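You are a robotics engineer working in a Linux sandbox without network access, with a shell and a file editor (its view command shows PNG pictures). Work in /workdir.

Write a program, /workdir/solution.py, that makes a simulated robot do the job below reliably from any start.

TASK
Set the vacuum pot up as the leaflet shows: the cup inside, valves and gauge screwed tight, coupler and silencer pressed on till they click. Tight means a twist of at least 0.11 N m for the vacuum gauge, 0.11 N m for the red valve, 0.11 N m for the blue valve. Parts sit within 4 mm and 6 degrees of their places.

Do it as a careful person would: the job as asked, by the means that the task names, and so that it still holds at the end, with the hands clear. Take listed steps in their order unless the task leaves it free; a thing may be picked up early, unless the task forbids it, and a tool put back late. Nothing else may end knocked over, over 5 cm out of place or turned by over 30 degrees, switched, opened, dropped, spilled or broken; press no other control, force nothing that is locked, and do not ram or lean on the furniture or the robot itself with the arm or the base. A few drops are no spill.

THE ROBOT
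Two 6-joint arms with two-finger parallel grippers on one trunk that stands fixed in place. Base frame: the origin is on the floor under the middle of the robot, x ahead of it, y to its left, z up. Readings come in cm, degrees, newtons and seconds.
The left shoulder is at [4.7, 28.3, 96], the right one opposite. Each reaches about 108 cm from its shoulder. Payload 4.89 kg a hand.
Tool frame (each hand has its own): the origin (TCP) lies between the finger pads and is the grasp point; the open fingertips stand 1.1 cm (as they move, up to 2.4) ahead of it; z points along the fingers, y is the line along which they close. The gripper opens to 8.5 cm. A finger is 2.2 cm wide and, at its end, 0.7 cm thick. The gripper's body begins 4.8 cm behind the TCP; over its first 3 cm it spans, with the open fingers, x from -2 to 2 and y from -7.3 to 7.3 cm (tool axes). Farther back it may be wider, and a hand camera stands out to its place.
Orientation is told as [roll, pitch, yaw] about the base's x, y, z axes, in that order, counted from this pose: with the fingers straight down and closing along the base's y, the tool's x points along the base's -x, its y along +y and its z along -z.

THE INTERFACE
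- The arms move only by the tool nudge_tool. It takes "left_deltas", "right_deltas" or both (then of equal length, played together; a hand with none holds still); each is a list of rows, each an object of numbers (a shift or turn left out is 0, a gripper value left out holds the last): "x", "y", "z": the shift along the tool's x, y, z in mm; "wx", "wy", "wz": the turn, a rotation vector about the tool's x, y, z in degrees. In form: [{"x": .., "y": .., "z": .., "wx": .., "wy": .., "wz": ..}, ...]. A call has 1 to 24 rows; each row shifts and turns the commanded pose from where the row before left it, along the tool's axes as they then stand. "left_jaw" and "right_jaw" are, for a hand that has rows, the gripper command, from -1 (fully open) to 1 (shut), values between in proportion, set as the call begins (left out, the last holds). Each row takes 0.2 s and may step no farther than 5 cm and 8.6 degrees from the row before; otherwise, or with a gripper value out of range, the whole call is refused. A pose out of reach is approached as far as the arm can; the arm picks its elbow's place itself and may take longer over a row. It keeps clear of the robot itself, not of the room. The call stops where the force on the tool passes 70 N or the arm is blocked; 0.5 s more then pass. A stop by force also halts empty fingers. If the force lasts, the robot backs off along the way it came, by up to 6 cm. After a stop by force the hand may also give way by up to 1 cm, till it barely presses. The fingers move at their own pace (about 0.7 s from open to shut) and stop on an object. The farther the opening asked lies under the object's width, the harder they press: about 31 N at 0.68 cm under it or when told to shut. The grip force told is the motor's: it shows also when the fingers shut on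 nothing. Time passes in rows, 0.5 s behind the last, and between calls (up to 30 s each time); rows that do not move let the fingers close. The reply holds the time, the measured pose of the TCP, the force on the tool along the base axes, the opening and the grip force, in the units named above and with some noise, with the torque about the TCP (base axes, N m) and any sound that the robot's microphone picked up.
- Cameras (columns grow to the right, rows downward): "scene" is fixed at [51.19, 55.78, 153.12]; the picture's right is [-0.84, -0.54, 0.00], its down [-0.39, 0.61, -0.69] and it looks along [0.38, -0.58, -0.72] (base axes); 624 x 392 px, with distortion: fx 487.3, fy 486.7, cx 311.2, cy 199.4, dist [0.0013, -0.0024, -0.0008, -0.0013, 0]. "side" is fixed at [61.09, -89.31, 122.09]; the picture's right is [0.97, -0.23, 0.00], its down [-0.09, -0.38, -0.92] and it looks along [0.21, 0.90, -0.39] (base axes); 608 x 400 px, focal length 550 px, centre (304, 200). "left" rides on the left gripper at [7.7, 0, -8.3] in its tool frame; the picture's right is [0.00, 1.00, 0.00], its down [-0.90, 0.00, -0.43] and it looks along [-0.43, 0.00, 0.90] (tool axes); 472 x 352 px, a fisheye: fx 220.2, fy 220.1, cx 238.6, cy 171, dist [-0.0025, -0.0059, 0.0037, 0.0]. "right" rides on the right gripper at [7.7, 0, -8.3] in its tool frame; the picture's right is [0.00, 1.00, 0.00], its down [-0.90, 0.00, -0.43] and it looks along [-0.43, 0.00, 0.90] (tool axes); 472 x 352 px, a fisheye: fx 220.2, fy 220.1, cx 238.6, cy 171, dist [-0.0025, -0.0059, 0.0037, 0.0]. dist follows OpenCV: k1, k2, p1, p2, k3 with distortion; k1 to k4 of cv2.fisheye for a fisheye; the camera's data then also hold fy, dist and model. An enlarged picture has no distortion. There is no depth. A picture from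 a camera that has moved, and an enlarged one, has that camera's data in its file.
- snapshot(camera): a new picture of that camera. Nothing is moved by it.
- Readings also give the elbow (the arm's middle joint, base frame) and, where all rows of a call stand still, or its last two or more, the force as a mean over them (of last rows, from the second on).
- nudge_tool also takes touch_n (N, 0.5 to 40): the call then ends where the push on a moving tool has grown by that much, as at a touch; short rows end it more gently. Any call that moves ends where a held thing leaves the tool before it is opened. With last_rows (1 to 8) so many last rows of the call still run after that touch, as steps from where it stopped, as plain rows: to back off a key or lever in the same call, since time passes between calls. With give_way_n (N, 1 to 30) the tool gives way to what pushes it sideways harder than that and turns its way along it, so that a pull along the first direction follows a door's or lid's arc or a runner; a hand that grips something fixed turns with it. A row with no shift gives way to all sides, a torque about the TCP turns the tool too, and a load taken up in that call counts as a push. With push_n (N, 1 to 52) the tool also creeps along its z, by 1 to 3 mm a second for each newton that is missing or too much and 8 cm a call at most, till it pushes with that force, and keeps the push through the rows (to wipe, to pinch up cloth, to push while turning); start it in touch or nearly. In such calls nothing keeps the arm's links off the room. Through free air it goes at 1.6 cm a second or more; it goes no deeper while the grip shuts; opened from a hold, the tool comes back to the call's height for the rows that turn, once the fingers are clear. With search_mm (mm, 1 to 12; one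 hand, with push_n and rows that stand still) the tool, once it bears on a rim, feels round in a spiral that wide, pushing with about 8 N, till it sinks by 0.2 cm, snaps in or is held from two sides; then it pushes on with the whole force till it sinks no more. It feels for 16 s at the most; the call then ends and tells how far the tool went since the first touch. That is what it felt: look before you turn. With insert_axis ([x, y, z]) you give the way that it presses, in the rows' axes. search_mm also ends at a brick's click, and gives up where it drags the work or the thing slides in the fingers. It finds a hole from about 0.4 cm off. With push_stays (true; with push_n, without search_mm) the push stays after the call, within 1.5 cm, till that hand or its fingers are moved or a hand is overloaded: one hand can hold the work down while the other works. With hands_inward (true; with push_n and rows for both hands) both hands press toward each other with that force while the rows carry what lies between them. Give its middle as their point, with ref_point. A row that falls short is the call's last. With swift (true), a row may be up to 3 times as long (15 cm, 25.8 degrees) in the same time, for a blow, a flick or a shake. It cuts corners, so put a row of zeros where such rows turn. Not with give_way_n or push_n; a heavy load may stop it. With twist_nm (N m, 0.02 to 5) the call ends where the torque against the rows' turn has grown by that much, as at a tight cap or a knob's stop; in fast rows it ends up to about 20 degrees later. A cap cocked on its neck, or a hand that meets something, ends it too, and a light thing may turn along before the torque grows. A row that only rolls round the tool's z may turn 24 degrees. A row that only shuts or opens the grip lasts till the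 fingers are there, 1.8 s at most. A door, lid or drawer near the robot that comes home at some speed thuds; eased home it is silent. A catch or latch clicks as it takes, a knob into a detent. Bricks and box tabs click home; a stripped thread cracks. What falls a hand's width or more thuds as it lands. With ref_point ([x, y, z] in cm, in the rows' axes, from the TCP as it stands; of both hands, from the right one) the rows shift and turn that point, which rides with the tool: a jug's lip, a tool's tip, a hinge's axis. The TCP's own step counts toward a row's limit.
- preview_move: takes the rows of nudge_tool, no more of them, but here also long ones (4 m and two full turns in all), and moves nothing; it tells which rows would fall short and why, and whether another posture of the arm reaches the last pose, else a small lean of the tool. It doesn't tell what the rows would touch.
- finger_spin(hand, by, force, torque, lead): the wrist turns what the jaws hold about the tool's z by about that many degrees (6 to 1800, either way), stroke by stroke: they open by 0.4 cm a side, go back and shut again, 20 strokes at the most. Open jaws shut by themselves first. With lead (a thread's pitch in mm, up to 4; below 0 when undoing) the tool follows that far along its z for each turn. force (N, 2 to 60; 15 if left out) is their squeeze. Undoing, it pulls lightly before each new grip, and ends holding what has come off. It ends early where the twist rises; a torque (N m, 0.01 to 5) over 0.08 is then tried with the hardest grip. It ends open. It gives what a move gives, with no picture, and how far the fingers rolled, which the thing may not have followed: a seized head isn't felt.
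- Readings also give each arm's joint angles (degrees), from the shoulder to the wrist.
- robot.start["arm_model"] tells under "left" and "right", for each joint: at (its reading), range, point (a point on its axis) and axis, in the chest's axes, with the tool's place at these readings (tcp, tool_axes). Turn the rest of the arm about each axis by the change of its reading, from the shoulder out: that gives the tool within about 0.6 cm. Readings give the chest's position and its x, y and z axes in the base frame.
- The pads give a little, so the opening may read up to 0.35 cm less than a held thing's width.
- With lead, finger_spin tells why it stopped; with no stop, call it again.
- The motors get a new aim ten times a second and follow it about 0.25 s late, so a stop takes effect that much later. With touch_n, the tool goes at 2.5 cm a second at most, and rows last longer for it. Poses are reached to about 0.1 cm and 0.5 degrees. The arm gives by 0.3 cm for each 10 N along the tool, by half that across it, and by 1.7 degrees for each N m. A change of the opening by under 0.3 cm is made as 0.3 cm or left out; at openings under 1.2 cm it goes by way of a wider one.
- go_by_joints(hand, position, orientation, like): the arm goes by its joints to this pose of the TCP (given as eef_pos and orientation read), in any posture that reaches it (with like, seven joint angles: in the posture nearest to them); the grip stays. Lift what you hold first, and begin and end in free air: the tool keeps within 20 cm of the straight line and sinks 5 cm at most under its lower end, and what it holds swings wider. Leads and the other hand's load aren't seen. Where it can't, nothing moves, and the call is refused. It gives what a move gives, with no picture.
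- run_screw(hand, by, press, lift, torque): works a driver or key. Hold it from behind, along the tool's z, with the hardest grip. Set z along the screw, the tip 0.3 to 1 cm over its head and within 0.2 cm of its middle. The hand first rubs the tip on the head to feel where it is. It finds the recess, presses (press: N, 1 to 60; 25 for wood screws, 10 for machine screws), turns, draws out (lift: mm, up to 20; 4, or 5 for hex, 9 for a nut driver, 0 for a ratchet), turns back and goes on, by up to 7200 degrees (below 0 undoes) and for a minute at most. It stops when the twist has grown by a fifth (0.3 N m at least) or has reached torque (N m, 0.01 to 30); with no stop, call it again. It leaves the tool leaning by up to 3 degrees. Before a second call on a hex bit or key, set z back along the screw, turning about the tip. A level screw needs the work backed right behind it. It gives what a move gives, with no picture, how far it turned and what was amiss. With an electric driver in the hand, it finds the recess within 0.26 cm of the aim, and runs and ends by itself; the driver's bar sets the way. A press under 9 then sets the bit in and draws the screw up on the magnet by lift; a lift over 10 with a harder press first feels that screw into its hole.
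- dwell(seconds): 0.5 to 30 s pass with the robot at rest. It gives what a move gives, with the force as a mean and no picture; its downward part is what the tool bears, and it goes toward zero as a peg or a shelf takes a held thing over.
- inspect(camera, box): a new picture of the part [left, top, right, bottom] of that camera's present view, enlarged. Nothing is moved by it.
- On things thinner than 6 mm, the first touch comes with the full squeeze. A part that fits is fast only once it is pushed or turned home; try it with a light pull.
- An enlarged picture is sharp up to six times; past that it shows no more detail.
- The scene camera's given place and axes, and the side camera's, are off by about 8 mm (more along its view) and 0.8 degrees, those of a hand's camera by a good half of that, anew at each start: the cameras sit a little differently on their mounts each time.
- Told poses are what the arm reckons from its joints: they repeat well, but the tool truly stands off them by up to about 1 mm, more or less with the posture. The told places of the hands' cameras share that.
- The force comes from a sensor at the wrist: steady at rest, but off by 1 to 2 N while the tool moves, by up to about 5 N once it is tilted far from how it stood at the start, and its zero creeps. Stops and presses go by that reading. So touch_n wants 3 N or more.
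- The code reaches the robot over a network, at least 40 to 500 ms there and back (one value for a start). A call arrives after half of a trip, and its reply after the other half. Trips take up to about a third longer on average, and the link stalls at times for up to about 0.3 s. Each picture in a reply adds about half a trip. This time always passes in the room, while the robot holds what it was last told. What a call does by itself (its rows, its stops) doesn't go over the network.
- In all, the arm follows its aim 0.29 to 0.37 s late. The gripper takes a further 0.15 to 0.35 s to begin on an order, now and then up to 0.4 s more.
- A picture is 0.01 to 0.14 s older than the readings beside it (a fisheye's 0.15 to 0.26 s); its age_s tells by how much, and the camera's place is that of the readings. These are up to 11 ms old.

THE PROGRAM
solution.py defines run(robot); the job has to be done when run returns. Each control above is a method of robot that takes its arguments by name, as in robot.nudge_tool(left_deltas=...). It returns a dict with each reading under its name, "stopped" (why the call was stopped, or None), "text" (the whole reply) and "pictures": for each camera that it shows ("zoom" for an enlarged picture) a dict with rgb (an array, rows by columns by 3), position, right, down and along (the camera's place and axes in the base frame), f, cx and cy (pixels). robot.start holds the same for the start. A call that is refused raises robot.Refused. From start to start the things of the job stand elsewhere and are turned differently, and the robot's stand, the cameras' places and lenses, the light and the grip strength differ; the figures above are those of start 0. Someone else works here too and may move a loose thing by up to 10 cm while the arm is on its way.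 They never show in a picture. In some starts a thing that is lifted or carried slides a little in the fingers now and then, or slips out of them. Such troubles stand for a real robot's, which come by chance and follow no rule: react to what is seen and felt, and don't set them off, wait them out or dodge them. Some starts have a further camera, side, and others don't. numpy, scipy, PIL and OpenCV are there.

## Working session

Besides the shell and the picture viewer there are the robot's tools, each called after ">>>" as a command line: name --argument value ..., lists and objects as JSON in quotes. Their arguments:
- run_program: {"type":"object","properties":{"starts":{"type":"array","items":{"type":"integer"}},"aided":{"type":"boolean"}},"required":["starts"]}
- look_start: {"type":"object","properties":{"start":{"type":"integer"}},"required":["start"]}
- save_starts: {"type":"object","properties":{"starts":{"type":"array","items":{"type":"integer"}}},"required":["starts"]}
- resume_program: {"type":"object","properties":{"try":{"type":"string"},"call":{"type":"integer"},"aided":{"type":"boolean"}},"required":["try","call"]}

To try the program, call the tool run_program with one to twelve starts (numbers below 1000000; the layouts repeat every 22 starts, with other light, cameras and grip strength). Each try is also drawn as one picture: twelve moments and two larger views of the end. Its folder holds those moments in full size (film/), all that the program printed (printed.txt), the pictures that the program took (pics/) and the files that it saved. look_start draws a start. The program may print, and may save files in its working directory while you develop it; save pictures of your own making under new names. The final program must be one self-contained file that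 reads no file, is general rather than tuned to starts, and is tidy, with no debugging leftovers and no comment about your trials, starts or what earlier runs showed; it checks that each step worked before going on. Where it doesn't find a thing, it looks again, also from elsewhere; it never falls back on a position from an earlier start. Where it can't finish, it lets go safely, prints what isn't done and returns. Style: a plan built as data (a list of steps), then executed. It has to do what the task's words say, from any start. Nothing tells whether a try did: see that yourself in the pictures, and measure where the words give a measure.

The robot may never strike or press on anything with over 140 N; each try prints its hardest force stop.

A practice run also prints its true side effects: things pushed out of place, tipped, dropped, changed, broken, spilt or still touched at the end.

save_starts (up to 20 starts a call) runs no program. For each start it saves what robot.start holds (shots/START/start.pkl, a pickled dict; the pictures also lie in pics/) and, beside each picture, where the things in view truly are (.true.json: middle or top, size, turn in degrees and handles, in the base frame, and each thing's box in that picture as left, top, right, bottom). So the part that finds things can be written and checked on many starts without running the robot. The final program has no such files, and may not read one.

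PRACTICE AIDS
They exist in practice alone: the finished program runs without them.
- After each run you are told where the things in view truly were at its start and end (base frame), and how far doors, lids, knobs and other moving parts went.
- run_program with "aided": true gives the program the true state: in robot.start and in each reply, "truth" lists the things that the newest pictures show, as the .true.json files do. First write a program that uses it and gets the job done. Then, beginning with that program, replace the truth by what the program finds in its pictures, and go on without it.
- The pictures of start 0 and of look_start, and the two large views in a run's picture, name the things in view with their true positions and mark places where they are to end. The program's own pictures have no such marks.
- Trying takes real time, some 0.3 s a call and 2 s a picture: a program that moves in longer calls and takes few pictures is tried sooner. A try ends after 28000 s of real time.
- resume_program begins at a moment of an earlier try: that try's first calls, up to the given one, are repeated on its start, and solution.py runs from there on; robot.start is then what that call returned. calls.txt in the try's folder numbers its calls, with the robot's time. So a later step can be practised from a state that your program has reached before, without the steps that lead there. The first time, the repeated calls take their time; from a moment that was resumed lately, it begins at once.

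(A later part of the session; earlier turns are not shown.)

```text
  [35] 41.3 nudge_ left=6 [71.44, 11.22, 89.4] [0.0, 0.0, 0.0] F [0.2, 0.7, -0.2] M [-0.1, 0.03, 0.01] w 8.53 0.0 | 
  [37] 43.1 nudge_ left=4 [72.83, 3.02, 91.34] [0.0, 0.0, 0.0] F [-0.9, 1.1, -0.2] M [-0.16, -0.11, 0.0] w 8.53 0.1 | 
  [39] 45.5 nudge_ left=6 [72.86, 19.01, 91.32] [0.0, 0.0, 0.0] F [0.0, 0.4, 0.0] M [-0.07, 0.0, 0.01] w 8.53 0.0 | 
  [41] 47.7 nudge_ left=6 [83.7, 5.92, 88.72] [0.0, 0.0, 0.0] F [0.1, 0.5, 0.3] M [-0.07, 0.02, 0.01] w 8.53 0.0 | 
  [43] 50.0 nudge_ left=6 [83.69, 21.9, 88.77] [0.0, 0.0, 0.0] F [-0.2, 0.2, -0.2] M [-0.03, -0.02, 0.01] w 8.53 0.0 |

start 6: the program ran to its end; ended at 52 s after 44 calls; force stops 0; side effects: none; picture: runs/006_start6/film.png
truly, at the start (base frame, cm): vacuum pot middle [83.4, -7.4, 78.2], turned -87.0 degrees; silicone cup middle [64.7, 5.3, 77.0], turned -175.0 degrees; gasket middle [82.8, 13.1, 74.9], turned 92.0 degrees; pot lid middle [83.0, -29.7, 75.8], turned -173.0 degrees; red valve middle [64.2, 12.3, 75.0], turned -96.0 degrees; blue valve middle [67.9, 19.5, 75.0], turned 75.0 degrees; vacuum gauge middle [67.8, -10.2, 77.6], turned 81.0 degrees; hose coupler middle [59.2, -8.0, 75.0], turned 148.0 degrees; silencer middle [59.8, -2.1, 74.8], turned 146.0 degrees; fittings board middle [66.4, -14.9, 74.9], turned -92.0 degrees
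truly, at the end (base frame, cm): vacuum pot middle [83.4, -7.4, 78.2], turned -87.0 degrees; silicone cup middle [64.7, 5.3, 77.0], turned -175.0 degrees; gasket middle [82.8, 13.1, 74.9], turned 92.0 degrees; pot lid middle [83.0, -29.7, 75.8], turned -173.0 degrees; red valve middle [64.2, 12.3, 75.0], turned -96.0 degrees; blue valve middle [67.9, 19.5, 75.0], turned 75.0 degrees; vacuum gauge middle [67.8, -10.2, 77.6], turned 81.0 degrees; hose coupler middle [59.2, -8.0, 75.0], turned 148.0 degrees; silencer middle [59.8, -2.1, 74.8], turned 146.0 degrees; thumb nut middle [77.5, 57.0, 85.3], turned -90.0 degrees; clogged roller middle [77.5, 57.0, 80.7], turned -90.0 degrees; fittings board middle [66.4, -14.9, 74.9], turned -92.0 degrees; scrap tray middle [70.0, 69.0, 75.6], turned -90.0 degrees
5, 0.4, -0.4] M [-0.05, -0.08, 0.01] w 8.52 0.0 | 
  [4] 4.6 nudge_ left=1 jaw=0.53 [76.9, 12.03, 104.01] [0.0, 0.0, 0.0] F [-0.6, 0.3, -0.3] M [-0.04, -0.1, 0.01] w 2.04 0.0 | 
  [6] 7.0 nudge_ left=1 jaw=-1.0 [76.93, 12.06, 104.02] [0.0, -0.1, 0.0] F [0.2, 0.0, 0.2] M [0.0, 0.04, 0.0] w 8.52 0.0 | 
CAL left 0.800531914893617 [-0.86 -0.41  0.3   0.18 -0.37 -0.15]
  [9] 10.8 nudge_ left=8 [76.9, 36.07, 104.01] [0.0, -0.1, 0.0] F [0.1, -0.6, -0.1] M [0.1, 0.02, 0.0] w 8.52 0.1 | 
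  [12] 13.5 nudge_ left=4 [61.93, 42.05, 104.01] [-0.1, -0.2, 0.0] F [-0.1, 0.3, 0.1] M [-0.05, 0.0, -0.01] w 8.52 0.1 | 
  [13] 16.1 nudge_ right=9 [76.94, -7.94, 104.0] [0.0, 0.0, 0.0] F [0.2, -0.1, 0.1] M [0.02, 0.04, -0.01] w 8.52 0.1 | 
  [16] 18.5 nudge_ right=1 jaw=0.53 [76.93, -7.99, 104.03] [0.0, 0.0, -0.1] F [0.1, -0.2, 0.4] M [0.04, 0.02, -0.02] w 1.95 0.1 | 
  [18] 20.6 nudge_ right=1 jaw=-1.0 [76.93, -7.99, 104.03] [0.0, 0.0, -0.1] F [0.3, -0.1, 0.4] M [0.01, 0.06, -0.01] w 8.52 0.1 | 
CAL right 0.7367021276595744 [-0.2   0.2  -0.22  0.16  0.1   0.15]
  [21] 24.3 nudge_ right=7 [76.97, -30.0, 104.04] [0.1, 0.0, -0.1] F [-0.1, -0.4, 0.0] M [0.08, 0.01, -0.01] w 8.52 0.0 | 
  [24] 27.1 nudge_ right=7 [67.46, -18.14, 91.35] [0.1, 0.0, 0.0] F [0.0, 0.1, 0.8] M [0.01, 0.01, -0.01] w 8.52 0.1 | 
  [26] 29.5 nudge_ right=6 [67.48, -2.08, 91.36] [0.0, 0.0, 0.0] F [0.0, -0.5, 0.4] M [0.08, 0.0, -0.02] w 8.52 0.0 | 
  [28] 31.8 nudge_ right=6 [58.93, -15.96, 88.76] [0.1, 0.0, -0.1] F [0.1, -0.2, 0.2] M [0.03, 0.02, -0.02] w 8.52 0.1 | 
  [30] 34.1 nudge_ right=6 [58.89, 0.06, 88.79] [0.0, 0.0, 0.0] F [-0.1, -0.1, 0.2] M [0.02, -0.02, -0.02] w 8.52 0.0 | 
  [32] 36.3 nudge_ right=5 [59.51, -10.05, 88.56] [0.1, 0.0, -0.1] F [-0.1, -0.1, 0.1] M [0.02, 0.0, -0.02] w 8.52 0.0 | 
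  [34] 38.6 nudge_ right=6 [59.5, 5.95, 88.58] [0.0, 0.0, -0.1] F [0.1, -0.5, 0.4] M [0.07, 0.02, -0.01] w 8.52 0.0 | 
  [36] 42.0 nudge_ right=11 [61.95, -41.94, 100.03] [0.3, 0.0, 0.0] F [0.5, -0.2, 0.3] M [0.03, 0.08, -0.01] w 8.52 0.1 | 
  [37] 45.2 nudge_ left=12 [63.85, 4.33, 88.71] [0.0, 0.0, 0.0] F [0.2, -0.2, -0.3] M [0.04, 0.04, -0.03] w 8.52 0.0 | 
  [39] 47.5 nudge_ left=6 [63.82, 20.35, 88.7] [-0.1, -0.1, 0.0] F [0.2, -0.1, 0.2] M [0.01, 0.03, 0.0] w 8.52 0.1 | 
  [41] 49.6 nudge_ left=5 [67.49, 11.49, 88.68] [0.0, 0.0, 0.0] F [0.4, 0.4, 0.0] M [-0.04, 0.07, -0.01] w 8.52 0.0 | 
  [43] 52.0 nudge_ left=6 [67.51, 27.56, 88.69] [-0.1, -0.1, 0.0] F [0.0, -0.9, -0.1] M [0.15, 0.0, 0.0] w 8.52 0.1 |

start 7: the program ran to its end; ended at 62 s after 44 calls; force stops 0; side effects: none; picture: runs/006_start7/film.png
truly, at the start (base frame, cm): vacuum pot middle [91.7, -1.3, 78.2], turned -86.0 degrees; silicone cup middle [72.5, 21.0, 77.0], turned 28.0 degrees; gasket middle [90.6, 22.7, 74.9], turned 96.0 degrees; pot lid middle [90.2, -22.3, 75.8], turned 176.0 degrees; red valve middle [68.6, -10.6, 75.0], turned 19.0 degrees; blue valve middle [78.9, 9.6, 75.0], turned 90.0 degrees; vacuum gauge middle [71.6, 4.5, 76.7], turned 176.0 degrees; hose coupler middle [70.0, -20.2, 75.0], turned 63.0 degrees; silencer middle [80.7, -22.0, 74.8], turned 174.0 degrees; fittings board middle [75.3, -7.0, 74.9], turned -90.0 degrees
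truly, at the end (base frame, cm): vacuum pot middle [91.7, -1.3, 78.2], turned -86.0 degrees; silicone cup middle [72.5, 21.0, 77.0], turned 28.0 degrees; gasket middle [90.6, 22.7, 74.9], turned 96.0 degrees; pot lid middle [90.2, -22.3, 75.8], turned 176.0 degrees; red valve middle [68.6, -10.6, 75.0], turned 19.0 degrees; blue valve middle [78.9, 9.6, 75.0], turned 90.0 degrees; vacuum gauge middle [71.6, 4.5, 76.7], turned 176.0 degrees; hose coupler middle [70.0, -20.2, 75.0], turned 63.0 degrees; silencer middle [80.7, -22.0, 74.8], turned 174.0 degrees; fittings board middle [75.3, -7.0, 74.9], turned -90.0 degrees
-0.2, 0.3, 0.1] M [-0.04, -0.02, 0.0] w 8.53 0.0 | 
  [4] 5.9 nudge_ left=1 jaw=0.53 [76.96, 12.0, 104.01] [0.0, -0.1, -0.1] F [-0.3, 0.1, 0.0] M [-0.02, -0.03, 0.0] w 2.01 0.0 | 
  [6] 8.6 nudge_ left=1 jaw=-1.0 [76.96, 11.99, 104.01] [0.0, -0.1, -0.1] F [0.0, 0.0, 0.0] M [-0.01, 0.02, 0.0] w 8.53 0.1 | 
CAL left 0.9228723404255319 [ 0.21 -0.28 -0.24  0.33  0.35  0.46]
  [9] 13.1 nudge_ left=8 [77.0, 36.0, 104.01] [0.0, -0.1, -0.1] F [-0.5, -0.1, 0.2] M [0.01, -0.06, 0.02] w 8.53 0.0 | 
  [12] 16.1 nudge_ left=4 [61.99, 42.04, 104.02] [-0.1, -0.3, -0.1] F [-0.2, 0.1, 0.6] M [0.01, -0.01, -0.02] w 8.53 0.0 | 
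  [13] 18.8 nudge_ right=8 [76.99, -7.94, 103.95] [0.0, 0.0, 0.0] F [0.3, 0.0, -0.5] M [0.02, 0.03, 0.0] w 8.53 0.0 | 
  [16] 21.9 nudge_ right=1 jaw=0.53 [77.0, -7.96, 103.96] [0.0, 0.0, 0.0] F [0.2, -0.4, -0.2] M [0.07, 0.03, 0.0] w 2.01 0.1 | 
  [18] 24.5 nudge_ right=1 jaw=-1.0 [76.99, -7.96, 103.96] [0.0, 0.0, 0.0] F [0.1, -0.7, -0.5] M [0.12, 0.01, 0.0] w 8.47 0.0 | 
CAL right 0.9175531914893617 [-0.06 -0.28  1.12 -0.33 -0.1   0.  ]
  [21] 28.6 nudge_ right=7 [77.02, -29.98, 103.94] [0.0, 0.0, 0.0] F [0.7, 0.1, -0.6] M [-0.01, 0.1, 0.01] w 8.47 0.1 | 
  [24] 31.9 nudge_ right=6 [80.39, -29.98, 88.43] [0.0, 0.0, 0.0] F [0.0, -1.0, 0.5] M [0.16, 0.01, 0.02] w 8.47 0.0 | 
  [26] 34.8 nudge_ right=6 [80.43, -13.94, 88.43] [0.0, 0.0, 0.0] F [0.0, -1.2, 0.6] M [0.19, 0.01, 0.0] w 8.47 0.0 | 
  [28] 37.6 nudge_ right=6 [69.69, -28.22, 88.65] [0.0, 0.0, 0.0] F [0.4, -0.1, -0.4] M [0.01, 0.05, 0.0] w 8.47 0.0 | 
  [30] 40.5 nudge_ right=6 [69.68, -12.16, 88.68] [0.0, 0.0, 0.0] F [0.2, -0.2, -0.4] M [0.02, 0.0, 0.0] w 8.47 0.0 | 
  [32] 42.9 nudge_ right=4 [68.26, -18.59, 88.66] [0.0, 0.0, 0.0] F [0.2, 0.4, -0.5] M [-0.05, 0.03, 0.0] w 8.47 0.0 | 
  [34] 45.8 nudge_ right=6 [68.26, -2.55, 88.63] [0.0, 0.0, 0.0] F [0.5, 0.1, -0.5] M [0.0, 0.06, 0.02] w 8.47 0.1 | 
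  [36] 49.4 nudge_ right=10 [61.97, -41.98, 100.02] [0.1, -0.1, 0.0] F [0.9, 0.1, -0.2] M [-0.02, 0.14, 0.0] w 8.47 0.0 | 
  [37] 53.1 nudge_ left=13 [71.31, -3.5, 90.33] [0.0, 0.0, -0.1] F [0.0, -0.6, 0.4] M [0.1, 0.02, 0.01] w 8.53 0.1 | 
  [39] 55.9 nudge_ left=6 [71.34, 12.47, 90.36] [-0.1, -0.1, -0.1] F [0.0, -0.4, -0.3] M [0.06, -0.01, -0.01] w 8.53 0.2 | 
  [41] 58.5 nudge_ left=5 [78.61, 1.55, 88.61] [0.0, 0.0, -0.1] F [-0.1, -0.6, 0.3] M [0.08, 0.0, -0.01] w 8.53 0.1 | 
  [43] 61.4 nudge_ left=6 [78.64, 17.59, 88.64] [0.0, -0.1, -0.1] F [0.0, -0.4, 0.4] M [0.05, 0.0, 0.01] w 8.53 0.1 |

start 8: the program ran to its end; ended at 47 s after 44 calls; force stops 0; side effects: none; picture: runs/006_start8/film.png
truly, at the start (base frame, cm): vacuum pot middle [94.2, 3.6, 78.2], turned -6.0 degrees; silicone cup middle [76.6, 27.1, 77.0], turned 159.0 degrees; gasket middle [94.0, 33.7, 74.9], turned 91.0 degrees; pot lid middle [92.8, -19.7, 75.8], turned 114.0 degrees; red valve middle [76.5, 17.4, 75.0], turned -45.0 degrees; blue valve middle [74.7, -3.2, 75.9], turned -79.0 degrees; vacuum gauge middle [72.2, -23.2, 76.7], turned 128.0 degrees; hose coupler middle [81.3, 10.6, 75.0], turned -98.0 degrees; silencer middle [79.2, -20.7, 74.8], turned 159.0 degrees; fittings board middle [75.3, -2.0, 74.9], turned -90.0 degrees
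truly, at the end (base frame, cm): vacuum pot middle [94.2, 3.6, 78.2], turned -6.0 degrees; silicone cup middle [76.6, 27.1, 77.0], turned 159.0 degrees; gasket middle [94.0, 33.7, 74.9], turned 91.0 degrees; pot lid middle [92.8, -19.7, 75.8], turned 114.0 degrees; red valve middle [76.5, 17.4, 75.0], turned -45.0 degrees; blue valve middle [74.7, -3.2, 75.9], turned -79.0 degrees; vacuum gauge middle [72.2, -23.2, 76.7], turned 128.0 degrees; hose coupler middle [81.3, 10.6, 75.0], turned -98.0 degrees; silencer middle [79.2, -20.7, 74.8], turned 159.0 degrees; fittings board middle [75.3, -2.0, 74.9], turned -90.0 degrees; thumb nut middle [87.5, 67.0, 85.3], turned -90.0 degrees; clogged roller middle [87.5, 67.0, 80.7], turned -90.0 degrees
, 0.8] M [-0.08, -0.14, 0.03] w 8.51 0.0 | 
  [4] 4.3 nudge_ left=1 jaw=0.53 [77.01, 11.97, 103.99] [0.0, 0.1, 0.0] F [-0.8, 0.6, 0.8] M [-0.07, -0.13, 0.02] w 2.03 0.1 | 
  [6] 6.2 nudge_ left=1 jaw=-1.0 [77.01, 11.97, 103.99] [0.0, 0.1, 0.0] F [-0.7, 0.8, 1.0] M [-0.09, -0.11, 0.03] w 8.51 0.0 | 
CAL left 0.8696808510638298 [-0.37 -0.16  0.44 -0.32 -0.2   0.09]
  [9] 9.6 nudge_ left=8 [77.06, 36.01, 104.01] [-0.1, 0.1, 0.0] F [-0.2, 0.3, -0.1] M [-0.04, -0.03, 0.0] w 8.51 0.0 | 
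  [12] 11.7 nudge_ left=4 [61.98, 41.99, 103.97] [-0.1, 0.0, 0.0] F [-0.6, 0.1, 0.6] M [0.02, -0.08, -0.01] w 8.51 0.1 | 
  [13] 14.2 nudge_ right=9 [77.01, -8.01, 104.03] [0.0, 0.0, 0.0] F [-0.7, 0.2, -0.9] M [-0.03, -0.1, 0.0] w 8.51 0.1 | 
  [16] 16.4 nudge_ right=1 jaw=0.53 [77.0, -8.02, 104.05] [0.0, 0.0, 0.0] F [-1.0, 0.1, -0.6] M [-0.02, -0.14, 0.0] w 2.0 0.1 | 
  [18] 18.3 nudge_ right=1 jaw=-1.0 [77.0, -8.02, 104.05] [0.0, 0.0, 0.0] F [-0.5, 0.2, -0.6] M [-0.03, -0.08, 0.01] w 8.51 0.1 | 
CAL right 0.9654255319148937 [ 0.3  -0.02  0.57 -0.1   0.17  0.49]
  [21] 21.4 nudge_ right=7 [76.99, -30.04, 104.05] [0.0, 0.0, 0.0] F [-0.5, 0.6, -0.2] M [-0.09, -0.06, -0.01] w 8.51 0.0 | 
  [24] 23.8 nudge_ right=6 [71.87, -31.2, 90.48] [0.0, -0.1, 0.0] F [0.1, 0.1, 0.9] M [-0.01, 0.02, 0.01] w 8.51 0.1 | 
  [26] 25.9 nudge_ right=6 [71.92, -15.14, 90.48] [0.0, 0.0, -0.1] F [0.0, 0.0, 0.5] M [0.0, 0.0, 0.0] w 8.51 0.1 | 
  [28] 28.0 nudge_ right=6 [78.9, -28.75, 88.49] [0.0, 0.0, 0.0] F [-0.3, 0.5, -0.1] M [-0.08, -0.04, 0.0] w 8.51 0.0 | 
  [30] 30.2 nudge_ right=6 [78.88, -12.72, 88.53] [0.0, 0.0, -0.1] F [-0.8, -0.2, -0.1] M [0.04, -0.11, 0.0] w 8.51 0.1 | 
  [32] 31.9 nudge_ right=4 [74.41, -11.21, 89.6] [0.0, 0.0, 0.0] F [-0.1, 0.1, -0.4] M [-0.01, -0.01, 0.0] w 8.51 0.0 | 
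  [34] 34.0 nudge_ right=6 [74.37, 4.81, 89.58] [0.0, 0.0, 0.0] F [0.3, 0.0, 0.1] M [0.01, 0.04, 0.0] w 8.51 0.0 | 
  [36] 37.4 nudge_ right=12 [62.06, -42.01, 100.07] [0.2, -0.1, 0.0] F [-0.6, 0.0, -0.2] M [0.0, -0.07, 0.0] w 8.51 0.0 | 
  [37] 40.7 nudge_ left=13 [81.01, 2.63, 88.69] [0.0, 0.1, 0.0] F [-1.1, 0.0, 1.0] M [-0.01, -0.17, 0.01] w 8.51 0.0 | 
  [39] 42.9 nudge_ left=6 [81.01, 18.62, 88.73] [-0.1, 0.1, 0.0] F [-0.7, 0.9, 0.0] M [-0.11, -0.11, 0.01] w 8.51 0.0 | 
  [41] 44.8 nudge_ left=5 [76.24, 9.41, 88.69] [0.0, 0.1, 0.0] F [-0.4, 0.1, 0.3] M [0.01, -0.06, 0.02] w 8.51 0.1 | 
  [43] 46.9 nudge_ left=6 [76.26, 25.45, 88.7] [-0.1, 0.1, 0.0] F [-0.6, -0.2, -0.6] M [0.05, -0.1, 0.0] w 8.51 0.2 |

start 9: the program ran to its end; ended at 58 s after 44 calls; force stops 0; side effects: none; picture: runs/006_start9/film.png
truly, at the start (base frame, cm): vacuum pot middle [85.3, 5.6, 78.2], turned -92.0 degrees; silicone cup middle [70.0, 28.7, 77.0], turned 179.0 degrees; gasket middle [88.0, 32.7, 74.9], turned 21.0 degrees; pot lid middle [90.0, -16.7, 75.8], turned 126.0 degrees; red valve middle [74.3, -15.8, 75.0], turned 143.0 degrees; blue valve middle [66.4, -11.2, 75.3], turned -142.0 degrees; vacuum gauge middle [70.0, 13.2, 77.6], turned -102.0 degrees; hose coupler middle [65.7, 5.8, 75.0], turned 80.0 degrees; silencer middle [67.5, -18.9, 74.8], turned -19.0 degrees; thumb nut middle [82.5, 72.0, 85.3], turned -90.0 degrees; clogged roller middle [82.5, 72.0, 80.7], turned -90.0 degrees; fittings board middle [70.3, 3.0, 74.9], turned -90.0 degrees
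truly, at the end (base frame, cm): vacuum pot middle [85.3, 5.6, 78.2], turned -92.0 degrees; silicone cup middle [70.0, 28.7, 77.0], turned 179.0 degrees; gasket middle [88.0, 32.7, 74.9], turned 21.0 degrees; pot lid middle [90.0, -16.7, 75.8], turned 126.0 degrees; red valve middle [74.3, -15.8, 75.0], turned 143.0 degrees; blue valve middle [66.4, -11.2, 75.3], turned -142.0 degrees; vacuum gauge middle [70.0, 13.2, 77.6], turned -102.0 degrees; hose coupler middle [65.7, 5.8, 75.0], turned 80.0 degrees; silencer middle [67.5, -18.9, 74.8], turned -19.0 degrees; fittings board middle [70.3, 3.0, 74.9], turned -90.0 degrees; vacuum pot leaflet middle [112.9, 9.0, 87.3], turned -90.0 degrees
.3, 0.5, 0.1] M [-0.06, -0.03, 0.01] w 8.53 0.0 | 
  [4] 5.6 nudge_ left=1 jaw=0.53 [76.92, 12.02, 104.02] [0.0, 0.0, 0.0] F [-0.6, 0.4, 0.3] M [-0.04, -0.07, 0.01] w 2.02 0.1 | 
  [6] 8.2 nudge_ left=1 jaw=-1.0 [76.91, 12.02, 104.02] [0.0, 0.0, 0.0] F [-0.2, 0.5, 0.1] M [-0.06, -0.03, 0.0] w 8.53 0.0 | 
CAL left 0.8882978723404256 [-0.24  0.02  0.09 -0.32  0.27 -0.23]
  [9] 12.3 nudge_ left=8 [76.95, 36.05, 104.02] [0.0, 0.0, 0.0] F [0.2, -0.4, 0.3] M [0.06, 0.02, 0.0] w 8.53 0.3 | 
  [12] 15.0 nudge_ left=4 [61.94, 42.0, 104.05] [-0.1, -0.2, 0.0] F [-0.4, 0.2, 0.2] M [-0.02, -0.06, 0.0] w 8.53 0.1 | 
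  [13] 17.4 nudge_ right=7 [76.97, -7.98, 103.95] [0.0, 0.0, 0.0] F [0.2, -0.3, -0.3] M [0.05, 0.01, 0.01] w 8.53 0.1 | 
  [16] 20.2 nudge_ right=1 jaw=0.53 [76.97, -7.97, 103.94] [0.0, 0.0, 0.0] F [-0.1, -0.2, -0.4] M [0.04, -0.03, 0.01] w 2.05 0.1 | 
  [18] 22.6 nudge_ right=1 jaw=-1.0 [76.97, -7.97, 103.94] [0.0, 0.0, 0.0] F [0.3, -0.3, -0.3] M [0.05, 0.02, 0.01] w 8.53 0.1 | 
CAL right 0.9361702127659575 [-0.23 -0.08 -0.25 -0.42 -0.22 -0.35]
  [21] 26.6 nudge_ right=7 [76.99, -30.0, 103.96] [0.0, 0.0, 0.0] F [0.1, 0.3, -0.1] M [-0.03, 0.04, 0.01] w 8.53 0.1 | 
  [24] 29.8 nudge_ right=7 [67.19, -26.87, 88.46] [0.0, 0.0, 0.0] F [0.2, 0.3, -0.1] M [-0.03, 0.01, 0.02] w 8.53 0.0 | 
  [26] 32.4 nudge_ right=6 [67.21, -10.88, 88.46] [0.0, 0.0, 0.0] F [0.2, -0.1, -0.2] M [0.03, 0.01, 0.0] w 8.53 0.0 | 
  [28] 35.0 nudge_ right=6 [73.96, -23.78, 88.63] [0.0, 0.0, 0.0] F [0.2, 0.4, 0.2] M [-0.05, 0.02, -0.01] w 8.53 0.0 | 
  [30] 37.7 nudge_ right=6 [73.99, -7.78, 88.7] [0.0, 0.0, 0.0] F [0.2, -0.1, -0.4] M [0.02, 0.01, 0.0] w 8.53 0.0 | 
  [32] 40.4 nudge_ right=6 [66.05, -19.17, 89.04] [0.0, 0.0, 0.0] F [0.6, 0.0, 0.0] M [0.0, 0.09, 0.01] w 8.53 0.0 | 
  [34] 43.1 nudge_ right=6 [66.08, -3.18, 89.02] [0.0, 0.0, 0.0] F [0.2, 0.1, -0.2] M [-0.01, 0.02, 0.01] w 8.53 0.0 | 
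  [36] 46.5 nudge_ right=10 [61.93, -42.01, 100.03] [0.1, 0.0, 0.0] F [-0.2, 0.3, 0.0] M [-0.05, -0.03, -0.01] w 8.53 0.1 | 
  [37] 50.0 nudge_ left=13 [65.35, -2.24, 88.73] [0.0, 0.0, 0.0] F [-0.1, 0.3, 0.4] M [-0.04, 0.0, 0.01] w 8.53 0.0 | 
  [39] 52.7 nudge_ left=6 [65.38, 13.85, 88.72] [0.0, 0.0, 0.0] F [-0.1, -0.1, -0.1] M [0.01, -0.01, 0.01] w 8.53 0.0 | 
  [41] 55.1 nudge_ left=5 [69.66, 5.21, 91.34] [0.0, 0.0, 0.0] F [0.1, 0.7, -0.2] M [-0.09, 0.03, 0.01] w 8.53 0.1 | 
  [43] 57.7 nudge_ left=6 [69.7, 21.18, 91.29] [0.0, 0.0, 0.0] F [-0.1, -0.1, 0.3] M [0.02, -0.02, 0.0] w 8.53 0.0 |
```

```bash
cd /workdir; grep CAL runs/0{06,07,08,09,1?}_*/printed.txt | cut -c6-
```

```text
006_start0/printed.txt:CAL left 0.7792553191489362 [-0.51 -0.22  0.71  0.22  0.16 -0.48]
006_start0/printed.txt:CAL right 0.9202127659574468 [ 0.3  -0.4   0.44  0.28 -0.13  0.22]
006_start1/printed.txt:CAL left 0.9095744680851063 [ 0.13 -0.15 -0.14 -0.46  0.8   0.02]
006_start1/printed.txt:CAL right 0.9521276595744681 [ 0.52 -0.2  -0.83  0.   -0.13 -0.33]
006_start2/printed.txt:CAL left 0.7952127659574468 [-0.21  0.23  0.27  0.23 -0.49 -0.4 ]
006_start2/printed.txt:CAL right 0.9388297872340425 [-0.13 -0.16 -0.1  -0.06 -0.26 -0.26]
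006_start3/printed.txt:CAL left 0.7420212765957447 [-0.13  0.36 -0.   -0.07 -0.16  0.36]
006_start3/printed.txt:CAL right 0.7420212765957447 [ 0.44 -0.51 -0.4  -0.04 -0.45 -0.49]
006_start4/printed.txt:CAL left 0.9122340425531915 [ 0.16  0.09  0.44  0.42 -0.48 -0.14]
006_start4/printed.txt:CAL right 0.8164893617021277 [-0.24 -0.06  0.48  0.37 -0.28  0.1 ]
006_start5/printed.txt:CAL left 0.8909574468085106 [-0.46 -0.42  0.53  0.29 -0.25 -0.  ]
006_start5/printed.txt:CAL right 0.8962765957446809 [-0.38 -0.28  0.03 -0.41 -0.37  0.03]
006_start6/printed.txt:CAL left 0.800531914893617 [-0.86 -0.41  0.3   0.18 -0.37 -0.15]
006_start6/printed.txt:CAL right 0.7367021276595744 [-0.2   0.2  -0.22  0.16  0.1   0.15]
006_start7/printed.txt:CAL left 0.9228723404255319 [ 0.21 -0.28 -0.24  0.33  0.35  0.46]
006_start7/printed.txt:CAL right 0.9175531914893617 [-0.06 -0.28  1.12 -0.33 -0.1   0.  ]
006_start8/printed.txt:CAL left 0.8696808510638298 [-0.37 -0.16  0.44 -0.32 -0.2   0.09]
006_start8/printed.txt:CAL right 0.9654255319148937 [ 0.3  -0.02  0.57 -0.1   0.17  0.49]
006_start9/printed.txt:CAL left 0.8882978723404256 [-0.24  0.02  0.09 -0.32  0.27 -0.23]
006_start9/printed.txt:CAL right 0.9361702127659575 [-0.23 -0.08 -0.25 -0.42 -0.22 -0.35]grep: runs/007_*/printed.txt: No such file or directory
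grep: runs/008_*/printed.txt: No such file or directory
grep: runs/009_*/printed.txt: No such file or directory
grep: runs/01?_*/printed.txt: No such file or directory
```

```bash
cd /workdir; ls; ls src dev runs; wc -l src/*; cat src/a_base.py src/b_arm.py
```

```text
dev
pics
runs
shots
solution.py
src
start0
dev:
b.sh
cal1.py
cal2.py
dim1.py
dim2.py
e1.py
e2.py
e3.py
e4.py
f1.py
hooks.py
lib0.py
mountL0.npy
off.py
sheet.py
vis0.py

runs:
002_start0
003_start0
004_start0
005_start0
006_start0
006_start1
006_start2
006_start3
006_start4
006_start5
006_start6
006_start7
006_start8
006_start9

src:
a_base.py
b_arm.py
c_view.py
   95 src/a_base.py
  141 src/b_arm.py
  178 src/c_view.py
  414 total
import math
from dataclasses import dataclass, field

import cv2
import numpy as np
from scipy.optimize import least_squares
from scipy.spatial.transform import Rotation

SIDES = ("left", "right")
X, Y, UP = np.eye(3)


class Trouble(Exception):
    """A step did not come out as it should."""


# ---------------------------------------------------------------- geometry

def unit(v):
    v = np.asarray(v, float)
    return v / (np.linalg.norm(v, axis=-1, keepdims=True) + 1e-12)


def flat(v):
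    return np.asarray(v, float) * [1, 1, 0]


def span(a, b):
    """Level distance between two points."""
    return math.hypot(a[0] - b[0], a[1] - b[1])


def heading(degrees):
    return np.array([math.cos(math.radians(degrees)), math.sin(math.radians(degrees)), 0.0])


def bearing(v):
    return math.degrees(math.atan2(v[1], v[0]))


def between(a, b):
    """Angle between two directions, in degrees."""
    return math.degrees(math.acos(np.clip(unit(a) @ unit(b), -1, 1)))


def wrap(degrees):
    return (degrees + 180) % 360 - 180


def turn(rotvec):
    """Matrix (or stack of matrices) of a rotation vector in degrees."""
    return Rotation.from_rotvec(rotvec, degrees=True).as_matrix()


def turn_of(matrix):
    return Rotation.from_matrix(matrix).as_rotvec(degrees=True)


def axes(z, x):
    """Axes with the given z, and with x as near to the given one as can be."""
    z = unit(z)
    y = unit(np.cross(z, x))
    return np.column_stack([np.cross(y, z), y, z])


@dataclass
class Pose:
    p: np.ndarray
    R: np.ndarray = field(default_factory=lambda: np.eye(3))

    def __post_init__(self):
        self.p = np.array(self.p, float)

    def __matmul__(self, other):
        return Pose(self.p + self.R @ other.p, self.R @ other.R)

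    def __call__(self, points):
        return self.p + np.asarray(points, float) @ self.R.T

    def local(self, points):
        return (np.asarray(points, float) - self.p) @ self.R

    def inverse(self):
        return Pose(-self.R.T @ self.p, self.R.T)

    def shifted(self, by):
        return Pose(self.p + by, self.R)

    def at_height(self, z):
        return Pose([self.p[0], self.p[1], z], self.R)

    @property
    def axis(self):
        return self.R[:, 2]


# ---------------------------------------------------------------- arms

FULL_OPENING = 8.5
PAD_HALF, PAD_LENGTH = 1.1, 3.74
ROLL_LIMIT = 168.0
CAMERA = Pose([7.7, 0, -8.3], axes([-0.431, 0, 0.902], Y))
FINGERS_DOWN = np.diag([-1.0, 1.0, -1.0])


def tip_depth(opening):
    """How far the fingertips stand ahead of the TCP; they swing on 5.75 cm links."""
    return math.sqrt(5.75 ** 2 - (opening / 2 - 0.57) ** 2) - 3.3


class Link:
    """The robot's controls, with the newest readings."""

    def __init__(self, robot):
        self.robot = robot
        self.readings = robot.start

    def call(self, control, **arguments):
        reply = getattr(self.robot, control)(**arguments)
        if "left_eef_pos" in reply:
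            self.readings = reply
        return reply


class Arm:
    """One arm: its kinematics, its readings and its plain moves."""

    def __init__(self, link, side):
        self.link, self.side = link, side
        model = link.readings["arm_model"][side]
        base, shoulder, _, elbow, wrist1, wrist2, wrist3 = np.array(model["point"], float)
        across = unit(model["axis"][1])
        self.base = base + link.readings["chest position"]
        self.upper = np.linalg.norm(np.cross(elbow - shoulder, across))
        self.fore = np.linalg.norm(np.cross(wrist1 - elbow, across))
        self.offset = (wrist2 - base) @ across
        self.knuckle = abs((wrist3 - wrist2) @ unit(model["axis"][5]))
        self.hand = abs((model["tcp"] - wrist2) @ unit(model["axis"][6]))
        self.aim = self.pose
        self.home = self.pose
        self.mount = np.zeros(6)

    def read(self, name):
        return self.link.readings[f"{self.side}_{name}"]

    @property
    def pose(self):
        R = Rotation.from_euler("xyz", self.read("orientation"), degrees=True).as_matrix()
        return Pose(self.read("eef_pos"), R @ FINGERS_DOWN)

    @property
    def opening(self):
        return self.read("width")

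    @property
    def force(self):
        return np.array(self.read("wrist_force"), float)

    def outward(self, point):
        return unit(flat(point - self.base))

    def wrist(self, p, z):
        """For a TCP and finger direction: the wrist's centre, the shoulder's axis, the knuckle's."""
        centre = p - self.hand * z
        lean = math.degrees(math.asin(np.clip(self.offset / span(centre, self.base), -1, 1)))
        across = heading(bearing(centre - self.base) - lean + 90)
        return centre, across, unit(np.cross(z, across))

    def roll(self, pose):
        knuckle = self.wrist(pose.p, pose.axis)[2]
        return math.degrees(math.atan2(knuckle @ pose.R[:, 1], -knuckle @ pose.R[:, 0]))

    def with_roll(self, p, z, roll):
        return Pose(p, axes(z, -self.wrist(p, z)[2]) @ turn(UP * roll))

    def slack(self, pose):
        """How much reach is left at a pose (cm); negative where the arm can't take it."""
        centre, across, knuckle = self.wrist(pose.p, pose.axis)
        if abs(self.roll(pose)) > ROLL_LIMIT or abs(across @ pose.axis) > 0.9:
            return -99.0
        stretch = np.linalg.norm(np.cross(centre - self.knuckle * knuckle - self.base, across))
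        return self.upper + self.fore - stretch

    def leg(self, a, b, step, swing):
        """Poses from a to b: straight for the TCP, and the way round that the wrist allows."""
        roll_a, roll_b = self.roll(a), self.roll(b)
        tip = unit(np.cross(a.axis, b.axis)) * between(a.axis, b.axis)

        def at(t):
            return self.with_roll(a.p + t * (b.p - a.p), turn(tip * t) @ a.axis,
                                  roll_a + t * (roll_b - roll_a))

        direct = turn_of(a.R.T @ b.R)
        if np.linalg.norm(direct) < 30 and abs(roll_b - roll_a) < 90:
            def at(t):
                return Pose(a.p + t * (b.p - a.p), a.R @ turn(direct * t))

        probe = [at(t) for t in np.linspace(0, 1, 5)]
        angle = 4 * max(np.linalg.norm(turn_of(m.R.T @ n.R)) for m, n in zip(probe, probe[1:]))
        count = max(1, math.ceil(max(np.linalg.norm(b.p - a.p) / step, angle / swing)))
        return [at(t) for t in np.arange(1, count + 1) / count]

    def route(self, stops, start=None, step=4.5, swing=7.8):
        poses = [start or self.aim]
        for stop in stops:
            poses += self.leg(poses[-1], stop, step, swing)
        return poses[1:]

    def rows(self, poses):
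        rows = []
        for a, b in zip([self.aim] + poses, poses):
            numbers = np.r_[10 * a.local(b.p), turn_of(a.R.T @ b.R)].round(4)
            rows.append(dict(zip(("x", "y", "z", "wx", "wy", "wz"), map(float, numbers))))
        return rows

    def play(self, poses, opening=None, **options):
        """Follows the poses, a row for each, until the end or a stop. Gives the last reply."""
        if opening is not None:
            options[f"{self.side}_jaw"] = float(np.clip(1 - 2 * opening / FULL_OPENING, -1, 1))
        for first in range(0, len(poses), 24):
            batch = poses[first:first + 24]
            reply = self.link.call("nudge_tool", **{f"{self.side}_deltas": self.rows(batch)}, **options)
            self.aim = batch[-1]
            if reply["stopped"] or "out of reach" in reply["text"] or "push_n" in options:
                self.aim = self.pose
                break
        return reply

    def go(self, *stops, step=4.5, swing=7.8, rest=0, **options):
        poses = self.route(stops, step=step, swing=swing)
        return self.play(poses + poses[-1:] * rest, **options)

    def grip(self, opening):
        self.play([self.aim], opening=opening)
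        return self.opening
```

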